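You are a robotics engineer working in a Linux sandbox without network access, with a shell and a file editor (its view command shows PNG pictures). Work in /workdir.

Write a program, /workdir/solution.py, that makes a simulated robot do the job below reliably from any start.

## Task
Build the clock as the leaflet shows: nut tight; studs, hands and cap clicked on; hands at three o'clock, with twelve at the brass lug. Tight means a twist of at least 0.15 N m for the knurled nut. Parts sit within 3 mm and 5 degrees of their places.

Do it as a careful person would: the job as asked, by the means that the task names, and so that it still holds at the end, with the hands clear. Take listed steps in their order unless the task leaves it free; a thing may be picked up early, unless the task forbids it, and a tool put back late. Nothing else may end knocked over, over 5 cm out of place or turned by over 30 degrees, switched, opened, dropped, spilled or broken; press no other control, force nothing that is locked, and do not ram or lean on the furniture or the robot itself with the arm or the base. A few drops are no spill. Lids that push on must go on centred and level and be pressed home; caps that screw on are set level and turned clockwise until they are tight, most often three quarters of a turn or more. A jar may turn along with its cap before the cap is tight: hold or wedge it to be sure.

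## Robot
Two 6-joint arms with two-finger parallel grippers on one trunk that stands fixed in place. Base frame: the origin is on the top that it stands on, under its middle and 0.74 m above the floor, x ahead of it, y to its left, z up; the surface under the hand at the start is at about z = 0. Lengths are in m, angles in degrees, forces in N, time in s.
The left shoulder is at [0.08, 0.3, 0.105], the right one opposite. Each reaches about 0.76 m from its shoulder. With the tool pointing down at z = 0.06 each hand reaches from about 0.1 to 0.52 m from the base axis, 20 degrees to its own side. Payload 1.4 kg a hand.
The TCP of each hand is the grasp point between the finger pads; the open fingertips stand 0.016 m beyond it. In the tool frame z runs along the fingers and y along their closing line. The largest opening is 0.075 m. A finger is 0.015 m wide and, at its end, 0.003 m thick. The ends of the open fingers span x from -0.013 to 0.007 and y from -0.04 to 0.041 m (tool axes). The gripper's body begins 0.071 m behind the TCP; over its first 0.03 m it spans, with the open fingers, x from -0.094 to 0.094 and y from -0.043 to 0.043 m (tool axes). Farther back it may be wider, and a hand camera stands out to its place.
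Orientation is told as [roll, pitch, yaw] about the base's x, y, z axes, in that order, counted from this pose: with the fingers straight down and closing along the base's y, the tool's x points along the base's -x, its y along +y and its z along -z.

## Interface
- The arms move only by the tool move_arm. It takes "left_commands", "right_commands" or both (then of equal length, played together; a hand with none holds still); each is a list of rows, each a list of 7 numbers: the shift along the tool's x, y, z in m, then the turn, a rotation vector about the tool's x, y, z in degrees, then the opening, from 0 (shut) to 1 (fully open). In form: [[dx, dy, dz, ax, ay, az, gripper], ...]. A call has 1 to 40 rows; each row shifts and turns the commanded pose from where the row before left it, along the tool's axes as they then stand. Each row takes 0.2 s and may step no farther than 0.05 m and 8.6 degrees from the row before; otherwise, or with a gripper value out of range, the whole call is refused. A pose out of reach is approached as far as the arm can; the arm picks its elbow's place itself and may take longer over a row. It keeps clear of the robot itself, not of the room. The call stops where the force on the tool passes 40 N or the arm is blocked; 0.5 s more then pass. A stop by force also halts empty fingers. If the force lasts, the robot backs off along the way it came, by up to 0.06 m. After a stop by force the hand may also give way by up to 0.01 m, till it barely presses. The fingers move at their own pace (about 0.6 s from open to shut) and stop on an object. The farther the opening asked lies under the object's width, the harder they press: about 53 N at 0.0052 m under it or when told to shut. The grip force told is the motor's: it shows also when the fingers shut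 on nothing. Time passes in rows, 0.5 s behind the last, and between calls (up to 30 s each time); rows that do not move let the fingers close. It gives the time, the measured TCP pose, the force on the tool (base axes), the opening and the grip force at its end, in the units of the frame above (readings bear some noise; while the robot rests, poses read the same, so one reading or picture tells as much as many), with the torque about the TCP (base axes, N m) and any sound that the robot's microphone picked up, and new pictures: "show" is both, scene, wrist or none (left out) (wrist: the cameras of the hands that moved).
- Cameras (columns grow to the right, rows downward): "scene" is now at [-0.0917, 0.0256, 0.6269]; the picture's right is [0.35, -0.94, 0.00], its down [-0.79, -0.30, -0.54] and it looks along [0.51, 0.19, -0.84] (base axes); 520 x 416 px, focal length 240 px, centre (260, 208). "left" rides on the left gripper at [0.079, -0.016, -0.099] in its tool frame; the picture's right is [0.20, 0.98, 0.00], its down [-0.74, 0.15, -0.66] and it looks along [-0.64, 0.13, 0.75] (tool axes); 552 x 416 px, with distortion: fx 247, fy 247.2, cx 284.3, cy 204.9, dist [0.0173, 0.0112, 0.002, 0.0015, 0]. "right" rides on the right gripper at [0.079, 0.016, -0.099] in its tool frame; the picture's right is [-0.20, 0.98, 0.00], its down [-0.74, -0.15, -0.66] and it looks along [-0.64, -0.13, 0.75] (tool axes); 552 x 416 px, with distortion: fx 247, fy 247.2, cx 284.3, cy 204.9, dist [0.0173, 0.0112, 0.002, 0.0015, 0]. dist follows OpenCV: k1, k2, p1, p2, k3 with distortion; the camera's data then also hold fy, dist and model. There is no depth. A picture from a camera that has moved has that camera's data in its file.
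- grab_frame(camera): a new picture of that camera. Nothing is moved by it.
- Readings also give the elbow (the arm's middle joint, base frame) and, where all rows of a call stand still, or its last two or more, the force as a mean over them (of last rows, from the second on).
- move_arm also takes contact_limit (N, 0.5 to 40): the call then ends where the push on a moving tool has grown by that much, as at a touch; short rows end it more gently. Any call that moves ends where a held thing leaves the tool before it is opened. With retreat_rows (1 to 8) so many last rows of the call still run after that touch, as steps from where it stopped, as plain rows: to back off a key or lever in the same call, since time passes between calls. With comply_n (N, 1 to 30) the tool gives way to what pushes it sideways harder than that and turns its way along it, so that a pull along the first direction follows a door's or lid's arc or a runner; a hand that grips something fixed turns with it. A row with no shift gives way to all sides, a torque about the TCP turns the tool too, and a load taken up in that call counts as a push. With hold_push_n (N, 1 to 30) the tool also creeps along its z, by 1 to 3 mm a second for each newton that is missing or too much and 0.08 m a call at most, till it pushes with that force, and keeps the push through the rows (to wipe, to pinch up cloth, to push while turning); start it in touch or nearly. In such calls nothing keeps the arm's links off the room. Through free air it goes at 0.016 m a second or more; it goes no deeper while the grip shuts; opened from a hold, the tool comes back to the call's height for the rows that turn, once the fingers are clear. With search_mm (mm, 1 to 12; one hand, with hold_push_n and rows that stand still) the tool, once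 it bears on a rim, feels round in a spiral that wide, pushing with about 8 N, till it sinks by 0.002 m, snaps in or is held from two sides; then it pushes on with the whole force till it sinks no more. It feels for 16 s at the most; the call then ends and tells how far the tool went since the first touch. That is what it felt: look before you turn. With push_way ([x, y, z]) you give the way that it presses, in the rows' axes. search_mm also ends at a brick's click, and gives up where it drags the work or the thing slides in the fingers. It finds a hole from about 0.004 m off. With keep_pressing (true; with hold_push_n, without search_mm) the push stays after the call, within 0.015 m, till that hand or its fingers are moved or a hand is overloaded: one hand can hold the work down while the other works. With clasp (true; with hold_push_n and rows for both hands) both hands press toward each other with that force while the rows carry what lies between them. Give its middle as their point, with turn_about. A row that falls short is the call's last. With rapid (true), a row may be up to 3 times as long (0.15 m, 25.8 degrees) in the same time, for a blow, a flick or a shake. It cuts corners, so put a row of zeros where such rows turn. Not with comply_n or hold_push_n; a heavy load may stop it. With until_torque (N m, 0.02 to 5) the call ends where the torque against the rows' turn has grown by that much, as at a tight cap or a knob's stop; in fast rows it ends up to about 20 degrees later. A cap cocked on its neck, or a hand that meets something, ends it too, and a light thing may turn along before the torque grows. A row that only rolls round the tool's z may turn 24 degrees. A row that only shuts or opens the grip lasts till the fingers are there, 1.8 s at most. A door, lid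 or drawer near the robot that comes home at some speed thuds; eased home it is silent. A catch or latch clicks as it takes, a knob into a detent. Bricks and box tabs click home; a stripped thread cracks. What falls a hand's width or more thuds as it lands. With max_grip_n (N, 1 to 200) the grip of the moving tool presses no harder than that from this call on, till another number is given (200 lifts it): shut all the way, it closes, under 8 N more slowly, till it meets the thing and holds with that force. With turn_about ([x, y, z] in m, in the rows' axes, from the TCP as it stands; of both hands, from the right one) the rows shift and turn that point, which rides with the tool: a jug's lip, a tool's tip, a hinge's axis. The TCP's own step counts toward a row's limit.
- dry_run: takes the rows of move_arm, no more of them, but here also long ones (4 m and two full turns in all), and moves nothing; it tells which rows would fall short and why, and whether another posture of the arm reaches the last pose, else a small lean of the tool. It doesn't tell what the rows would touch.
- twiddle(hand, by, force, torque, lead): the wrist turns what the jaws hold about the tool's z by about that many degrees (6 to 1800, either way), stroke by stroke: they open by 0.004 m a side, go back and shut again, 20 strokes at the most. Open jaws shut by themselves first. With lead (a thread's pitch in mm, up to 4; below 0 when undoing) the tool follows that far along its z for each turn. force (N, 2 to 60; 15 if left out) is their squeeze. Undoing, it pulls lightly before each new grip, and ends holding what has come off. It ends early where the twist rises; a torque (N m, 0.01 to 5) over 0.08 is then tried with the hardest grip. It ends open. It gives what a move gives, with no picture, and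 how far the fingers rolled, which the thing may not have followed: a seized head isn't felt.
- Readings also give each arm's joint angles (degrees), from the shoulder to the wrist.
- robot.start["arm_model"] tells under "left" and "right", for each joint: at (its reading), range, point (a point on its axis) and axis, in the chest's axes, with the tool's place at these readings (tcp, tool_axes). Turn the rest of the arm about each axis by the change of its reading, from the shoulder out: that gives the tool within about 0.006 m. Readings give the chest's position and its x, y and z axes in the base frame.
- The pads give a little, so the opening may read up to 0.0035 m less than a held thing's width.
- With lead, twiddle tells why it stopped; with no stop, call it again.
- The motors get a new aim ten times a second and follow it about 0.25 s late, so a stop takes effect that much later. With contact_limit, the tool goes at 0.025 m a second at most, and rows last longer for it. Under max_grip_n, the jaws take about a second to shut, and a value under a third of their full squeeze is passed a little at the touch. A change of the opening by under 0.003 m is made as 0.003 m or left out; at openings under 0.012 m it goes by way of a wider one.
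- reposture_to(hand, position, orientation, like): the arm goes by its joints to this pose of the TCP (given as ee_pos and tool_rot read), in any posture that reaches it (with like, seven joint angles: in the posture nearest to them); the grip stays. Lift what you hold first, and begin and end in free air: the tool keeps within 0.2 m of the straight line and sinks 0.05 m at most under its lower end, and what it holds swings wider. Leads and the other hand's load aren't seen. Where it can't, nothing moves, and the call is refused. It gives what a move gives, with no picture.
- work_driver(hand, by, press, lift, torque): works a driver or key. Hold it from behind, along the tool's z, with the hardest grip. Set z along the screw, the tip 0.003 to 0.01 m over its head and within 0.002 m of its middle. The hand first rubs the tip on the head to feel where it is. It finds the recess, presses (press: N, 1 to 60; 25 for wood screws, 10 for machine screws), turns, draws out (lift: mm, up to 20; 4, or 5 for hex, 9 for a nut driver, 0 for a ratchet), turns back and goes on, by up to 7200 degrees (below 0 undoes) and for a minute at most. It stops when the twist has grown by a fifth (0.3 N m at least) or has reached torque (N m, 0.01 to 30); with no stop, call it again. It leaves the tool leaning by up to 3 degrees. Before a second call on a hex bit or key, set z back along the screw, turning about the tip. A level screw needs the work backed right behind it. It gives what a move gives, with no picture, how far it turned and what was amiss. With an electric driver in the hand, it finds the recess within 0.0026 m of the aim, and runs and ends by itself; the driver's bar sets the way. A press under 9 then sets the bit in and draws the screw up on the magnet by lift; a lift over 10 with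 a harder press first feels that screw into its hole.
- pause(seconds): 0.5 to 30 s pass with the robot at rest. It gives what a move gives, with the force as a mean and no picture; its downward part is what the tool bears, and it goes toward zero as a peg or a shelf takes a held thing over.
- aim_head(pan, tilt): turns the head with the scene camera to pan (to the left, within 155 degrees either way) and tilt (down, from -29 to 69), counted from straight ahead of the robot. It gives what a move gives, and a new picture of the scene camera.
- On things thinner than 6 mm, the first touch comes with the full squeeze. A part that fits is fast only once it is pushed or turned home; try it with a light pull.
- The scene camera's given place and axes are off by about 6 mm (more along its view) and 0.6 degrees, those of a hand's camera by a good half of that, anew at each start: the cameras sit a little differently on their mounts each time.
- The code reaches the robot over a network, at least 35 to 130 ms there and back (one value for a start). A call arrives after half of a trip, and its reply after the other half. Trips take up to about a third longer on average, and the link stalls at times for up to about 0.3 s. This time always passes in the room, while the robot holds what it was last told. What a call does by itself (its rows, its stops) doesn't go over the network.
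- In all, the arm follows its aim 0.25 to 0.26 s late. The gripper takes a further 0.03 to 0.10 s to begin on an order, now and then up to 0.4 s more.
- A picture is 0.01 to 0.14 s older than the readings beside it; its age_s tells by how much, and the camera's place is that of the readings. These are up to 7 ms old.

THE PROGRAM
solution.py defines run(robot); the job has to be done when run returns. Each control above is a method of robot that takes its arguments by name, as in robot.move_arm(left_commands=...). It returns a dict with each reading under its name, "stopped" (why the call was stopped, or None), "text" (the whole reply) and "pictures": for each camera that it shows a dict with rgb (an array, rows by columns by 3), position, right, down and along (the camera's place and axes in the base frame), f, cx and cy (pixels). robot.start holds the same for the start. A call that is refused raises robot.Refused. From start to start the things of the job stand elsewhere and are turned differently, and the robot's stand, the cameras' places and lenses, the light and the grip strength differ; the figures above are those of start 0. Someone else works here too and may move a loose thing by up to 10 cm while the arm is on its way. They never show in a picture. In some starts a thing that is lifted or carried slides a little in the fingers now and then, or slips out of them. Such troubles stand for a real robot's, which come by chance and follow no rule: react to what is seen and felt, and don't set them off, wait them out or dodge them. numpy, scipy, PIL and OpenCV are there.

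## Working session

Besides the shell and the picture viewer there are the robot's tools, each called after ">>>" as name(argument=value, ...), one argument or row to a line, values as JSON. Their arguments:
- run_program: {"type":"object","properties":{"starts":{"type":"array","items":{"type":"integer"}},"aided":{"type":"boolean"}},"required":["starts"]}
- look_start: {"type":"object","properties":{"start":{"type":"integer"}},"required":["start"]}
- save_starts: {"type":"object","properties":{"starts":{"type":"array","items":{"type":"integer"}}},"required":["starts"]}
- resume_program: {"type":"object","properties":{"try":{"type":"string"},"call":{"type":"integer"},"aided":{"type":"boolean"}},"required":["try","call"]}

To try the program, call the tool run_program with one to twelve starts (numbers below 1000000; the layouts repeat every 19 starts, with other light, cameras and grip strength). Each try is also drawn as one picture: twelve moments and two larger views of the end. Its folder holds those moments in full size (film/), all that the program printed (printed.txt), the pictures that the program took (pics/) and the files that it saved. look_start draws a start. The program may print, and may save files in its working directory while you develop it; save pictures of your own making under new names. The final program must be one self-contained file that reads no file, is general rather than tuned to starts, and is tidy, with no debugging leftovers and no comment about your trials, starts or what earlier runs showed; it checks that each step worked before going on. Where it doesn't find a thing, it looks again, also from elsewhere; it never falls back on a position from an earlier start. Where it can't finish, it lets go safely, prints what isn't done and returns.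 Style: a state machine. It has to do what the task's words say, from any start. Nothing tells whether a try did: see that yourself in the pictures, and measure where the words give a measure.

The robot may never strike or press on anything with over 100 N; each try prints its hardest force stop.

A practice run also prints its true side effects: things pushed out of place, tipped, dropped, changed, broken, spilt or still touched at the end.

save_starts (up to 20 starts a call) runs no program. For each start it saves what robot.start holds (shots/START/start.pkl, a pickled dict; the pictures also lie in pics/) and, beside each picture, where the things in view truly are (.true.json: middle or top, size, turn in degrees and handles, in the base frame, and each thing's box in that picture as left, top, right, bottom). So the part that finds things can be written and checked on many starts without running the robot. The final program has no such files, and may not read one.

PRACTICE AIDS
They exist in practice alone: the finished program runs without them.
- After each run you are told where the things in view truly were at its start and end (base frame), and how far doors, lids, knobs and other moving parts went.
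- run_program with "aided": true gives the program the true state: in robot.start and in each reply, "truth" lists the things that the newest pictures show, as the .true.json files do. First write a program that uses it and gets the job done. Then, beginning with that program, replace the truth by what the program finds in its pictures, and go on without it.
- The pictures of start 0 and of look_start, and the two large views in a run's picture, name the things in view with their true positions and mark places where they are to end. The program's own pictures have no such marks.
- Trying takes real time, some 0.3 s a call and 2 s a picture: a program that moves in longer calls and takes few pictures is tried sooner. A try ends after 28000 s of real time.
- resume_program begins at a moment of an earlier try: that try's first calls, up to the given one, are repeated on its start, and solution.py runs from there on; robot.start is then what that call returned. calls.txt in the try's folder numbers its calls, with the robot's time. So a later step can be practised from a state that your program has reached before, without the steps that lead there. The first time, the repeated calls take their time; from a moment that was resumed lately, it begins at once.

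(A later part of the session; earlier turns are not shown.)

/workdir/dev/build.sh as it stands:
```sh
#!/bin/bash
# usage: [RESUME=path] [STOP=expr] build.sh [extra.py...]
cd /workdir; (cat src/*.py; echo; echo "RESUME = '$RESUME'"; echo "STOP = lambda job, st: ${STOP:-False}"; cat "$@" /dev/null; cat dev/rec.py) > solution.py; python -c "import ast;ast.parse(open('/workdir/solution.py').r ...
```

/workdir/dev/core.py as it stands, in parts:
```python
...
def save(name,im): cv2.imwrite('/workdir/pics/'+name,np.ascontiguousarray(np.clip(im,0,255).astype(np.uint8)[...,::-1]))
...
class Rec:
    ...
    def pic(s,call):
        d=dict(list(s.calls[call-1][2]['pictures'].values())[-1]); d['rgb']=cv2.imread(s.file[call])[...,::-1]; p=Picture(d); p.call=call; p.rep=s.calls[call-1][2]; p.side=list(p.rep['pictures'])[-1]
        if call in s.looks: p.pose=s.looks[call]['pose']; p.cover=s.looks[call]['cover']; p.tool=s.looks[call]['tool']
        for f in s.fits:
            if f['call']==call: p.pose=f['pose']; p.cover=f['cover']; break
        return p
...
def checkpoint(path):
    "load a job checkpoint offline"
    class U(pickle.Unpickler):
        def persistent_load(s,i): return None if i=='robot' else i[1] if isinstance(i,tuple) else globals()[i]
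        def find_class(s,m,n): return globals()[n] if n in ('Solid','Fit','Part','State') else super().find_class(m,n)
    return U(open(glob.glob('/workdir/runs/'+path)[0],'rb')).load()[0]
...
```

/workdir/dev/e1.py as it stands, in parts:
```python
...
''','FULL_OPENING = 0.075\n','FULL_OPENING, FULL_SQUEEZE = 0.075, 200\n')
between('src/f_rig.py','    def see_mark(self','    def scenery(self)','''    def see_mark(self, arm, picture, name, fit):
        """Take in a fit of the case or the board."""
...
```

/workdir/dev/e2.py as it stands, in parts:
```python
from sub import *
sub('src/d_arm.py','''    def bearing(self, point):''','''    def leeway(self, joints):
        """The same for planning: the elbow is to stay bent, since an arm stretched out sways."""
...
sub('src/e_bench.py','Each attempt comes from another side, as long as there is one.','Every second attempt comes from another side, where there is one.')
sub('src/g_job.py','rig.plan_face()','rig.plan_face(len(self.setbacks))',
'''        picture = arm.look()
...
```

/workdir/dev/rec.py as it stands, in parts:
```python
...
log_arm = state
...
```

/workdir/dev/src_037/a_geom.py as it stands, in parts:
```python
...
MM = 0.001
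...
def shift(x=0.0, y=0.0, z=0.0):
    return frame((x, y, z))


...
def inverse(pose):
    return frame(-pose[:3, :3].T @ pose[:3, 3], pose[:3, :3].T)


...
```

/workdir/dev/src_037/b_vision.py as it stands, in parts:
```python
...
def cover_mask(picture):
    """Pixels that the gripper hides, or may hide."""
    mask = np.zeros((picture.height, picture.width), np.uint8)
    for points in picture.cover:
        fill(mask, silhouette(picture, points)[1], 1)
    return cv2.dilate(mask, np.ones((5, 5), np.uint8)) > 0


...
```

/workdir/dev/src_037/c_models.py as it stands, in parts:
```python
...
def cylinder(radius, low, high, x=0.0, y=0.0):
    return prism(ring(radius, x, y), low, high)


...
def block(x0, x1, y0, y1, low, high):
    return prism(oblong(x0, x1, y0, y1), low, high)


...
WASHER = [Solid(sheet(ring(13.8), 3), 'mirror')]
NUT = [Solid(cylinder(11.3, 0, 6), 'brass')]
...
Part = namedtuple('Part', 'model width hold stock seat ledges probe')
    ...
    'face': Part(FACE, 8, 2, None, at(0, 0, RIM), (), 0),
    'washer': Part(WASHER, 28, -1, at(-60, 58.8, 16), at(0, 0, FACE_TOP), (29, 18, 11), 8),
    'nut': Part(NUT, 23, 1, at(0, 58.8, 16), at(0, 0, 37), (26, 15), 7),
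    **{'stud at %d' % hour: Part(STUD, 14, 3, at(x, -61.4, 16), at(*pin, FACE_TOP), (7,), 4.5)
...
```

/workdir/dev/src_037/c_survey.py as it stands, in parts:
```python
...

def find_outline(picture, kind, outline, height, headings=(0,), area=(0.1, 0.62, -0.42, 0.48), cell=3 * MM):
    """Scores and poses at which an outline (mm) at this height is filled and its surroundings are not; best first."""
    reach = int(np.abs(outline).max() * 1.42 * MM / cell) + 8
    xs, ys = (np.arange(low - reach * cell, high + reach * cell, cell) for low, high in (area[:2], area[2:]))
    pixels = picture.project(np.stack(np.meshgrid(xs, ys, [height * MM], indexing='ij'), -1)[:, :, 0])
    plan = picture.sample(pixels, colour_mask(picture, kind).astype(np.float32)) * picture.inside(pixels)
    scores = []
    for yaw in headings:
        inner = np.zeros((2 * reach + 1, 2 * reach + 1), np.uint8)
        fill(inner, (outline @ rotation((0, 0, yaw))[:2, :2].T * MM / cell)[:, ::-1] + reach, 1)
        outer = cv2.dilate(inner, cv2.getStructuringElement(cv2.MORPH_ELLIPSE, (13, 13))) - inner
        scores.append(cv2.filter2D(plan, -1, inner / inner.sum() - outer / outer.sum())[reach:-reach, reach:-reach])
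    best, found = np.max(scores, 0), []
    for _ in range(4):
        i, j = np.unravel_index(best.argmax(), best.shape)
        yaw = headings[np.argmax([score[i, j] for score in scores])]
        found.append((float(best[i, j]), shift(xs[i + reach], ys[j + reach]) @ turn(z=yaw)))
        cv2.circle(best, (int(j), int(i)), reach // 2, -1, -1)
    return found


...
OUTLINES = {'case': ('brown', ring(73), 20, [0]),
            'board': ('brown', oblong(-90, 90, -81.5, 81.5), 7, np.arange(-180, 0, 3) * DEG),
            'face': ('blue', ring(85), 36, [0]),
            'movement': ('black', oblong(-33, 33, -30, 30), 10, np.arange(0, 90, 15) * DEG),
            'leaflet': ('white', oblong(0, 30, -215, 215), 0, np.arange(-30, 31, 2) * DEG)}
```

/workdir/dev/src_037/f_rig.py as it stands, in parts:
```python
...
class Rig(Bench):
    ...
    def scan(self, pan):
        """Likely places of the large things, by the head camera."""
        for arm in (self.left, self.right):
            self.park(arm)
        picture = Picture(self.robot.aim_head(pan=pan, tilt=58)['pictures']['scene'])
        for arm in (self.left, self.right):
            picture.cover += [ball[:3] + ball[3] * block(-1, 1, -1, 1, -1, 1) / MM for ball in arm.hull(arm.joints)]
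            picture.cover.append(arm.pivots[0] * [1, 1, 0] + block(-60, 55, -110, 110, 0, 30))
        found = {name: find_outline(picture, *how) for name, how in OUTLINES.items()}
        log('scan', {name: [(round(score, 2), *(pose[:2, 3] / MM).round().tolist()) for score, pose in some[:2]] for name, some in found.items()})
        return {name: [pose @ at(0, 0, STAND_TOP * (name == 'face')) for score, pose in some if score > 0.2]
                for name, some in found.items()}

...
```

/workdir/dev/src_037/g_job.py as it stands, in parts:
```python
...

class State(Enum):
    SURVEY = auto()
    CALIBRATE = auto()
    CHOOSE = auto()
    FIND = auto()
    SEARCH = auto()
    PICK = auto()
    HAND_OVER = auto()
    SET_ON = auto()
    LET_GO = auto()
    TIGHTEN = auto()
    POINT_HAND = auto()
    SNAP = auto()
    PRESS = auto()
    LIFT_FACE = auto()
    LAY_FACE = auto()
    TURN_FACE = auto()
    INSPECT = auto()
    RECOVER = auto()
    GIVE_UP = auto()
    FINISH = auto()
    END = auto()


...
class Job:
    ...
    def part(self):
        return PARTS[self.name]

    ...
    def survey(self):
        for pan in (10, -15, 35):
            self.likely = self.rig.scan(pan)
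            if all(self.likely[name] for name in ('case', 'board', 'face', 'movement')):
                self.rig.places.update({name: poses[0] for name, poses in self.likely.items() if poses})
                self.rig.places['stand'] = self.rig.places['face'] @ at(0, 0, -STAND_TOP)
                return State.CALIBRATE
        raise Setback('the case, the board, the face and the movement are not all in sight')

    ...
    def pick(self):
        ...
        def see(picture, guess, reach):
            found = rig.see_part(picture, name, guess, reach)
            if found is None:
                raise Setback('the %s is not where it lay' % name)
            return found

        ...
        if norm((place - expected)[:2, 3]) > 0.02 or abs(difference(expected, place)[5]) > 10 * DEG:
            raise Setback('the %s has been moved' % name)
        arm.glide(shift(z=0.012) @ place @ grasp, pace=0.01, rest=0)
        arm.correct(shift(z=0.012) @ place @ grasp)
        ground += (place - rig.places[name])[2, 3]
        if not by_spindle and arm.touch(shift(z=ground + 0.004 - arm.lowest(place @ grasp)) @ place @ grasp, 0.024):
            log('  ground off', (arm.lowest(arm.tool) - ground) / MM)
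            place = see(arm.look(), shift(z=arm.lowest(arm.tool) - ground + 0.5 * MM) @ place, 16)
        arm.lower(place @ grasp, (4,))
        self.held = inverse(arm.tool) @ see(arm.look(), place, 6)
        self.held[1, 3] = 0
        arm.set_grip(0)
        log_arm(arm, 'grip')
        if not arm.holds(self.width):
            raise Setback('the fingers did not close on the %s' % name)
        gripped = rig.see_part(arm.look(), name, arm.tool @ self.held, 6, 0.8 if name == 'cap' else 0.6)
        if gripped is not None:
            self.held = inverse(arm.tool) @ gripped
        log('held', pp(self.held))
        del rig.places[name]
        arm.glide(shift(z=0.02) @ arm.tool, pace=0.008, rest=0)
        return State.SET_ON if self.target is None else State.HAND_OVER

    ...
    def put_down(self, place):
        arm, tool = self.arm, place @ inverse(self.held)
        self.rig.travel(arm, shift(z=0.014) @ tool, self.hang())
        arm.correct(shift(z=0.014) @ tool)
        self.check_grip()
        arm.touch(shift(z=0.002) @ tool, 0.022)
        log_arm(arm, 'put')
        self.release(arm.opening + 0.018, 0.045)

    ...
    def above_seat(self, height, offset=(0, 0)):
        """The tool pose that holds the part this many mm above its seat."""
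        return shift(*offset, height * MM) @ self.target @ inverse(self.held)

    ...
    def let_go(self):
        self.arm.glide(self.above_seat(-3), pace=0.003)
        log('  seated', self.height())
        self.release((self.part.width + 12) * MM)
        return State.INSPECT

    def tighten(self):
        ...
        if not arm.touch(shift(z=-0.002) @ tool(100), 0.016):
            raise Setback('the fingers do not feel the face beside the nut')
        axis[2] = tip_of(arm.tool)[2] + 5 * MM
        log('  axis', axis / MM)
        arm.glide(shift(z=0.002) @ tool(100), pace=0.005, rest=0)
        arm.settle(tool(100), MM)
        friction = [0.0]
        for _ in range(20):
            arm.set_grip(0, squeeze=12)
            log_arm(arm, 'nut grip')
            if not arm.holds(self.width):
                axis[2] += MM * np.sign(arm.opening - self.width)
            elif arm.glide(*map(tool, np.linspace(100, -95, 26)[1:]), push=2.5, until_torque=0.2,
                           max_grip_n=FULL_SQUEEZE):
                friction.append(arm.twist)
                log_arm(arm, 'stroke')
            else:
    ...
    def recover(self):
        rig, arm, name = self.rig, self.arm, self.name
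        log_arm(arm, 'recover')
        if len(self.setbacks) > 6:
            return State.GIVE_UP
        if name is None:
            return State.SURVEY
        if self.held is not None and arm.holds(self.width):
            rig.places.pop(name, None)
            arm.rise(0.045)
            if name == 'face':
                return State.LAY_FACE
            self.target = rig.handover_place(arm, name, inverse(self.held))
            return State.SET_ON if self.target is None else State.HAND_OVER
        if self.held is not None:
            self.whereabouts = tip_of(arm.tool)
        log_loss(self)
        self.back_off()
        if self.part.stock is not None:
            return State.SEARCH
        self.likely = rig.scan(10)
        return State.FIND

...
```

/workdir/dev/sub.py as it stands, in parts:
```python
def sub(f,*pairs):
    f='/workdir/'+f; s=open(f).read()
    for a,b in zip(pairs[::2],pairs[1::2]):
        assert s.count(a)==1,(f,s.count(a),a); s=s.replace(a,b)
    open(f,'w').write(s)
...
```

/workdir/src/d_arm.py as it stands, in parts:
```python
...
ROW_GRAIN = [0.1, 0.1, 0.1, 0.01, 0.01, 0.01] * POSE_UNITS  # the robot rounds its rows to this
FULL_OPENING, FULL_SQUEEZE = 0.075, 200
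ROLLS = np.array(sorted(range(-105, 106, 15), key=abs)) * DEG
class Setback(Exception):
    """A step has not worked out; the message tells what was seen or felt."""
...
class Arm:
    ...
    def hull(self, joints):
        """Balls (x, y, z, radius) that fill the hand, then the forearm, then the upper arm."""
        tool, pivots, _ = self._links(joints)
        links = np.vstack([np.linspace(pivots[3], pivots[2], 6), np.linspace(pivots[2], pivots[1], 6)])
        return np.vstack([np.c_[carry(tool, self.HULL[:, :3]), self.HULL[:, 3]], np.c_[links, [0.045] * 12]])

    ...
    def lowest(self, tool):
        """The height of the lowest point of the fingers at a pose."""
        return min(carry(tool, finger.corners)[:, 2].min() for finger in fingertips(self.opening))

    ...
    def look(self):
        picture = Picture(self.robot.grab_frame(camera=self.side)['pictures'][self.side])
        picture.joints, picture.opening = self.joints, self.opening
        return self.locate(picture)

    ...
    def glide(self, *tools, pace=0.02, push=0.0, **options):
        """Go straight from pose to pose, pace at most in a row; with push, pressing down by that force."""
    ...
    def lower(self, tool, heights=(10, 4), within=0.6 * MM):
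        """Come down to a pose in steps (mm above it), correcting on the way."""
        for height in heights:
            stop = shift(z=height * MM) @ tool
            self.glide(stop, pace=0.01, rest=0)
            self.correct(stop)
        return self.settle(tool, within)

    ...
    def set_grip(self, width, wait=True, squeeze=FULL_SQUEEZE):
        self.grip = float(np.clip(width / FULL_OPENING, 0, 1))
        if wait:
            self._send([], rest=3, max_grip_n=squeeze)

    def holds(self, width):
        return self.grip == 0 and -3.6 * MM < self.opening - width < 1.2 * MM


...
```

```bash
cd /workdir && python - <<'E'
import sys; sys.path.insert(0,'dev')
from sub import *
sub('src/c_models.py', "Part(WASHER, 28, -1,", "Part(WASHER, 28, -3,", "Part(NUT, 23, 1,", "Part(NUT, 23, -1,")
sub('src/c_survey.py', "area=(0.1, 0.62, -0.42, 0.48)", "area=(0, 0.66, -0.42, 0.48)")
sub('src/f_rig.py', """            picture.cover.append(arm.pivots[0] * [1, 1, 0] + block(-60, 55, -110, 110, 0, 30))
""", """            picture.cover.append(arm.pivots[0] * [1, 1, 0] + block(-60, 55, -110, 110, 0, 30))
        picture.cover.append(np.vstack([cylinder(62, 0, 30), block(-90, -20, -40, 50, 400, 410)]))
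""")
sub('src/g_job.py', """        arm.lower(place @ grasp, (4,))
        self.held = inverse(arm.tool) @ see(arm.look(), place, 6)
        self.held[1, 3] = 0
        arm.set_grip(0)
        log_arm(arm, 'grip')
        if not arm.holds(self.width):
            raise Setback('the fingers did not close on the %s' % name)
""", """            ground = arm.lowest(arm.tool)
        arm.lower(shift(z=max(0, ground - arm.lowest(place @ grasp))) @ place @ grasp, (4,))
        self.held = inverse(arm.tool) @ see(arm.look(), place, 6)
        self.held[1, 3] = 0
        for squeeze in (GENTLE_SQUEEZE, FULL_SQUEEZE):
            arm.set_grip(0, squeeze=squeeze)
            log_arm(arm, 'grip')
            if not arm.holds(self.width):
                raise Setback('the fingers did not close on the %s' % name)
""", "arm.set_grip(0, squeeze=12)", "arm.set_grip(0, squeeze=GENTLE_SQUEEZE)",
"""        arm, tool = self.arm, place @ inverse(self.held)
""", """        arm, tool = self.arm, place @ inverse(self.held)
        tool = shift(z=max(0, -arm.lowest(tool))) @ tool
""", "self.arm.glide(self.above_seat(-3), pace=0.003)", "self.arm.glide(self.above_seat(-3 - min(0, self.part.hold)), pace=0.003)",
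"        self.likely = rig.scan(10)\n", "        self.likely = rig.scan(PANS[(len(self.setbacks) - 1) % len(PANS)])\n",
"for pan in (10, -15, 35):", "for pan in PANS:",
"class State(Enum):", "PANS = (10, -15, 35)\n\n\nclass State(Enum):")
sub('src/d_arm.py', "FULL_OPENING, FULL_SQUEEZE = 0.075, 200", "FULL_OPENING, GENTLE_SQUEEZE, FULL_SQUEEZE = 0.075, 12, 200")
E
cat > dev/t38.py <<'E'
from core import *
import core
core.log=print
for run in sys.argv[1:]:
    r=Rec(run); job=checkpoint(run+'/ck_*_CALIBRATE.pkl'); rig=job.rig
    for c,(n,kw,rep) in enumerate(r.calls,1):
        if n=='aim_head':
            p=r.pic(c); p.cover=[]
            for arm in (rig.left,rig.right):
                q=np.radians(rep[arm.side+'_joint angles'])[arm.real]
                p.cover += [ball[:3] + ball[3] * block(-1, 1, -1, 1, -1, 1) / MM for ball in arm.hull(q)]
                p.cover.append(arm.pivots[0] * [1, 1, 0] + block(-60, 55, -110, 110, 0, 30))
            p.cover.append(np.vstack([cylinder(62, 0, 30), block(-90, -20, -40, 50, 400, 410)]))
            found = {name: find_outline(p, *how) for name, how in OUTLINES.items()}
            print(run,c,{name: [(round(score, 2), *(pose[:2, 3] / MM).round().tolist()) for score, pose in some[:2]] for name, some in found.items()})
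            im=p.rgb.copy(); im[cover_mask(p)]*=np.array([1.5,1,1]); im[cover_mask(p)]+=30
            if c>3: save('a.png',cv2.resize(im,None,fx=2,fy=2)); break
E
python dev/t38.py 037_start39 037_start40 037_start41 037_start42 037_start43 037_start45
```

```text
037_start39 3 {'case': [(0.85, 327.0, 144.0), (0.44, 282.0, -33.0)], 'board': [(0.86, 300.0, -60.0), (0.62, 342.0, 159.0)], 'face': [(0.51, 315.0, 339.0), (0.18, 264.0, 390.0)], 'movement': [(0.54, 450.0, -33.0), (0.44, 276.0, 288.0)], 'leaflet': [(0.56, 570.0, 198.0), (0.32, 567.0, 36.0)]}
037_start40 3 {'case': [(0.75, 348.0, 147.0), (0.42, 234.0, -12.0)], 'board': [(0.9, 252.0, -45.0), (0.68, 363.0, 153.0)], 'face': [(0.47, 354.0, 366.0), (0.23, 294.0, 408.0)], 'movement': [(0.47, 474.0, -99.0), (0.45, 327.0, 309.0)], 'leaflet': [(0.57, 543.0, 186.0), (0.34, 516.0, 348.0)]}
037_start41 3 {'case': [(0.71, 339.0, 99.0), (0.41, 381.0, -90.0)], 'board': [(0.91, 405.0, -129.0), (0.71, 357.0, 105.0)], 'face': [(0.45, 228.0, 315.0), (0.17, 312.0, 273.0)], 'movement': [(0.51, 504.0, 33.0), (0.33, 471.0, 36.0)], 'leaflet': [(0.6, 567.0, 24.0), (0.37, 570.0, 186.0)]}
037_start42 3 {'case': [(0.75, 339.0, 156.0), (0.52, 183.0, -81.0)], 'board': [(0.82, 183.0, -57.0), (0.69, 348.0, 156.0)], 'face': [(0.47, 330.0, 354.0), (0.2, 288.0, 414.0)], 'movement': [(0.47, 387.0, -105.0), (0.32, 579.0, -396.0)], 'leaflet': [(0.57, 540.0, 153.0), (0.34, 492.0, 309.0)]}
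037_start43 3 {'case': [(0.81, 330.0, 159.0), (0.43, 222.0, -6.0)], 'board': [(0.9, 240.0, -36.0), (0.65, 333.0, 168.0)], 'face': [(0.29, 237.0, 390.0), (0.17, 312.0, 330.0)], 'movement': [(0.56, 480.0, -36.0), (0.52, 552.0, -375.0)], 'leaflet': [(0.53, 555.0, 213.0), (0.31, 561.0, 51.0)]}
037_start43 54 {'case': [(0.8, 330.0, 156.0), (0.42, 222.0, -3.0)], 'board': [(0.9, 240.0, -33.0), (0.65, 333.0, 168.0)], 'face': [(0.29, 240.0, 387.0), (0.17, 312.0, 384.0)], 'movement': [(0.47, 210.0, 321.0), (0.36, 597.0, 240.0)], 'leaflet': [(0.53, 558.0, 213.0), (0.32, 567.0, 51.0)]}
037_start45 3 {'case': [(0.82, 294.0, 51.0), (0.43, 231.0, -165.0)], 'board': [(0.9, 240.0, -204.0), (0.66, 294.0, 45.0)], 'face': [(0.52, 228.0, 246.0), (0.19, 165.0, 282.0)], 'movement': [(0.63, 411.0, -192.0), (0.32, 378.0, -189.0)], 'leaflet': [(0.57, 444.0, 123.0), (0.32, 444.0, 288.0)]}
037_start45 61 {'case': [(0.81, 294.0, 51.0), (0.43, 231.0, -165.0)], 'board': [(0.9, 237.0, -204.0), (0.66, 294.0, 45.0)], 'face': [(0.51, 228.0, 246.0), (0.19, 165.0, 282.0)], 'movement': [(0.28, 345.0, 456.0), (0.19, 279.0, 321.0)], 'leaflet': [(0.57, 444.0, 123.0), (0.32, 441.0, -39.0)]}
```

View /workdir/pics/a.png

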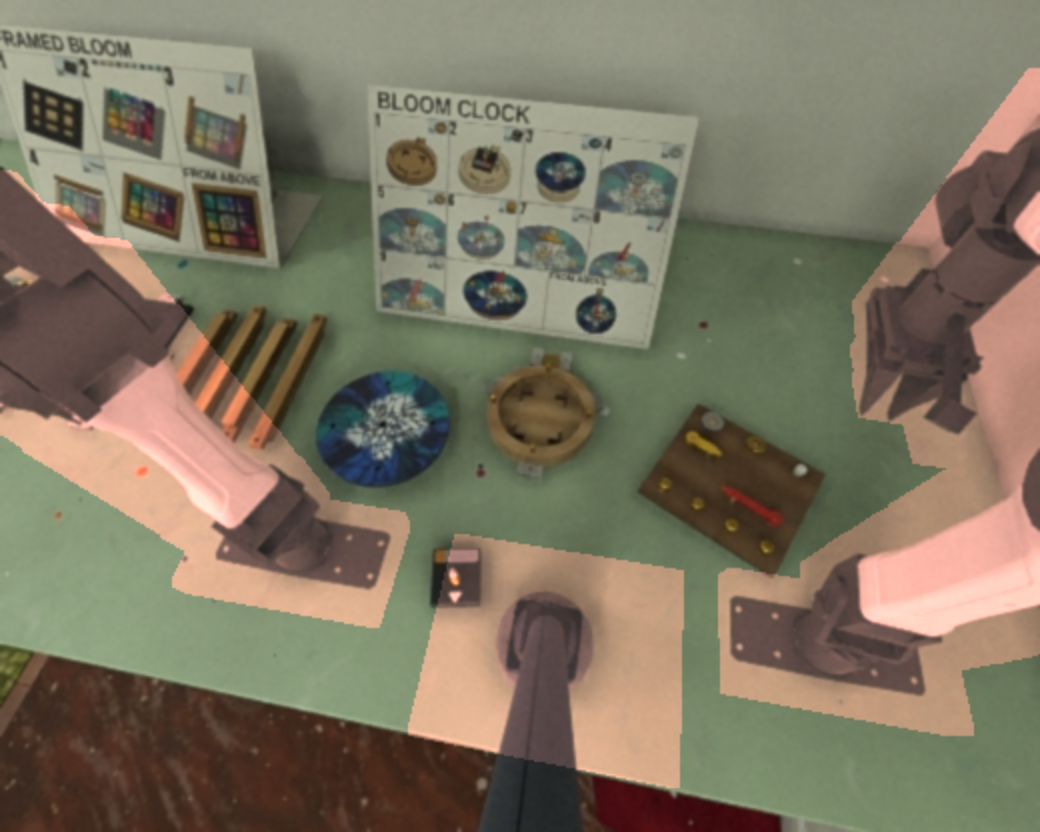

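```bash
cd /workdir && sed -i 's/np.vstack(\[cylinder(62, 0, 30), block(-90, -20, -40, 50, 400, 410)\])/np.vstack([cylinder(55, 0, 20), block(-200, 0, -45, 45, 0, 1)])/' src/f_rig.py dev/t38.py && python dev/t38.py 037_start43 037_start45 | cut -c1-330 && dev/build.sh && grep -n "cylinder(55" src/f_rig.py
```

```text
037_start43 3 {'case': [(0.81, 330.0, 159.0), (0.43, 222.0, -6.0)], 'board': [(0.9, 240.0, -36.0), (0.65, 333.0, 168.0)], 'face': [(0.29, 237.0, 390.0), (0.17, 312.0, 330.0)], 'movement': [(0.56, 480.0, -36.0), (0.52, 552.0, -375.0)], 'leaflet': [(0.53, 555.0, 213.0), (0.31, 561.0, 51.0)]}
037_start43 54 {'case': [(0.8, 330.0, 156.0), (0.42, 222.0, -3.0)], 'board': [(0.9, 240.0, -33.0), (0.65, 333.0, 168.0)], 'face': [(0.29, 240.0, 387.0), (0.17, 312.0, 384.0)], 'movement': [(0.5, 96.0, 111.0), (0.47, 210.0, 321.0)], 'leaflet': [(0.53, 558.0, 213.0), (0.32, 567.0, 51.0)]}
037_start45 3 {'case': [(0.82, 294.0, 51.0), (0.43, 231.0, -165.0)], 'board': [(0.9, 240.0, -204.0), (0.66, 294.0, 45.0)], 'face': [(0.52, 228.0, 246.0), (0.19, 165.0, 282.0)], 'movement': [(0.63, 411.0, -192.0), (0.32, 378.0, -189.0)], 'leaflet': [(0.57, 444.0, 123.0), (0.32, 444.0, 288.0)]}
037_start45 61 {'case': [(0.81, 294.0, 51.0), (0.43, 231.0, -165.0)], 'board': [(0.9, 237.0, -204.0), (0.66, 294.0, 45.0)], 'face': [(0.51, 228.0, 246.0), (0.19, 165.0, 282.0)], 'movement': [(0.56, 63.0, 111.0), (0.28, 345.0, 456.0)], 'leaflet': [(0.57, 444.0, 123.0), (0.32, 441.0, -39.0)]}
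44:        picture.cover.append(np.vstack([cylinder(55, 0, 20), block(-200, 0, -45, 45, 0, 1)]))
```

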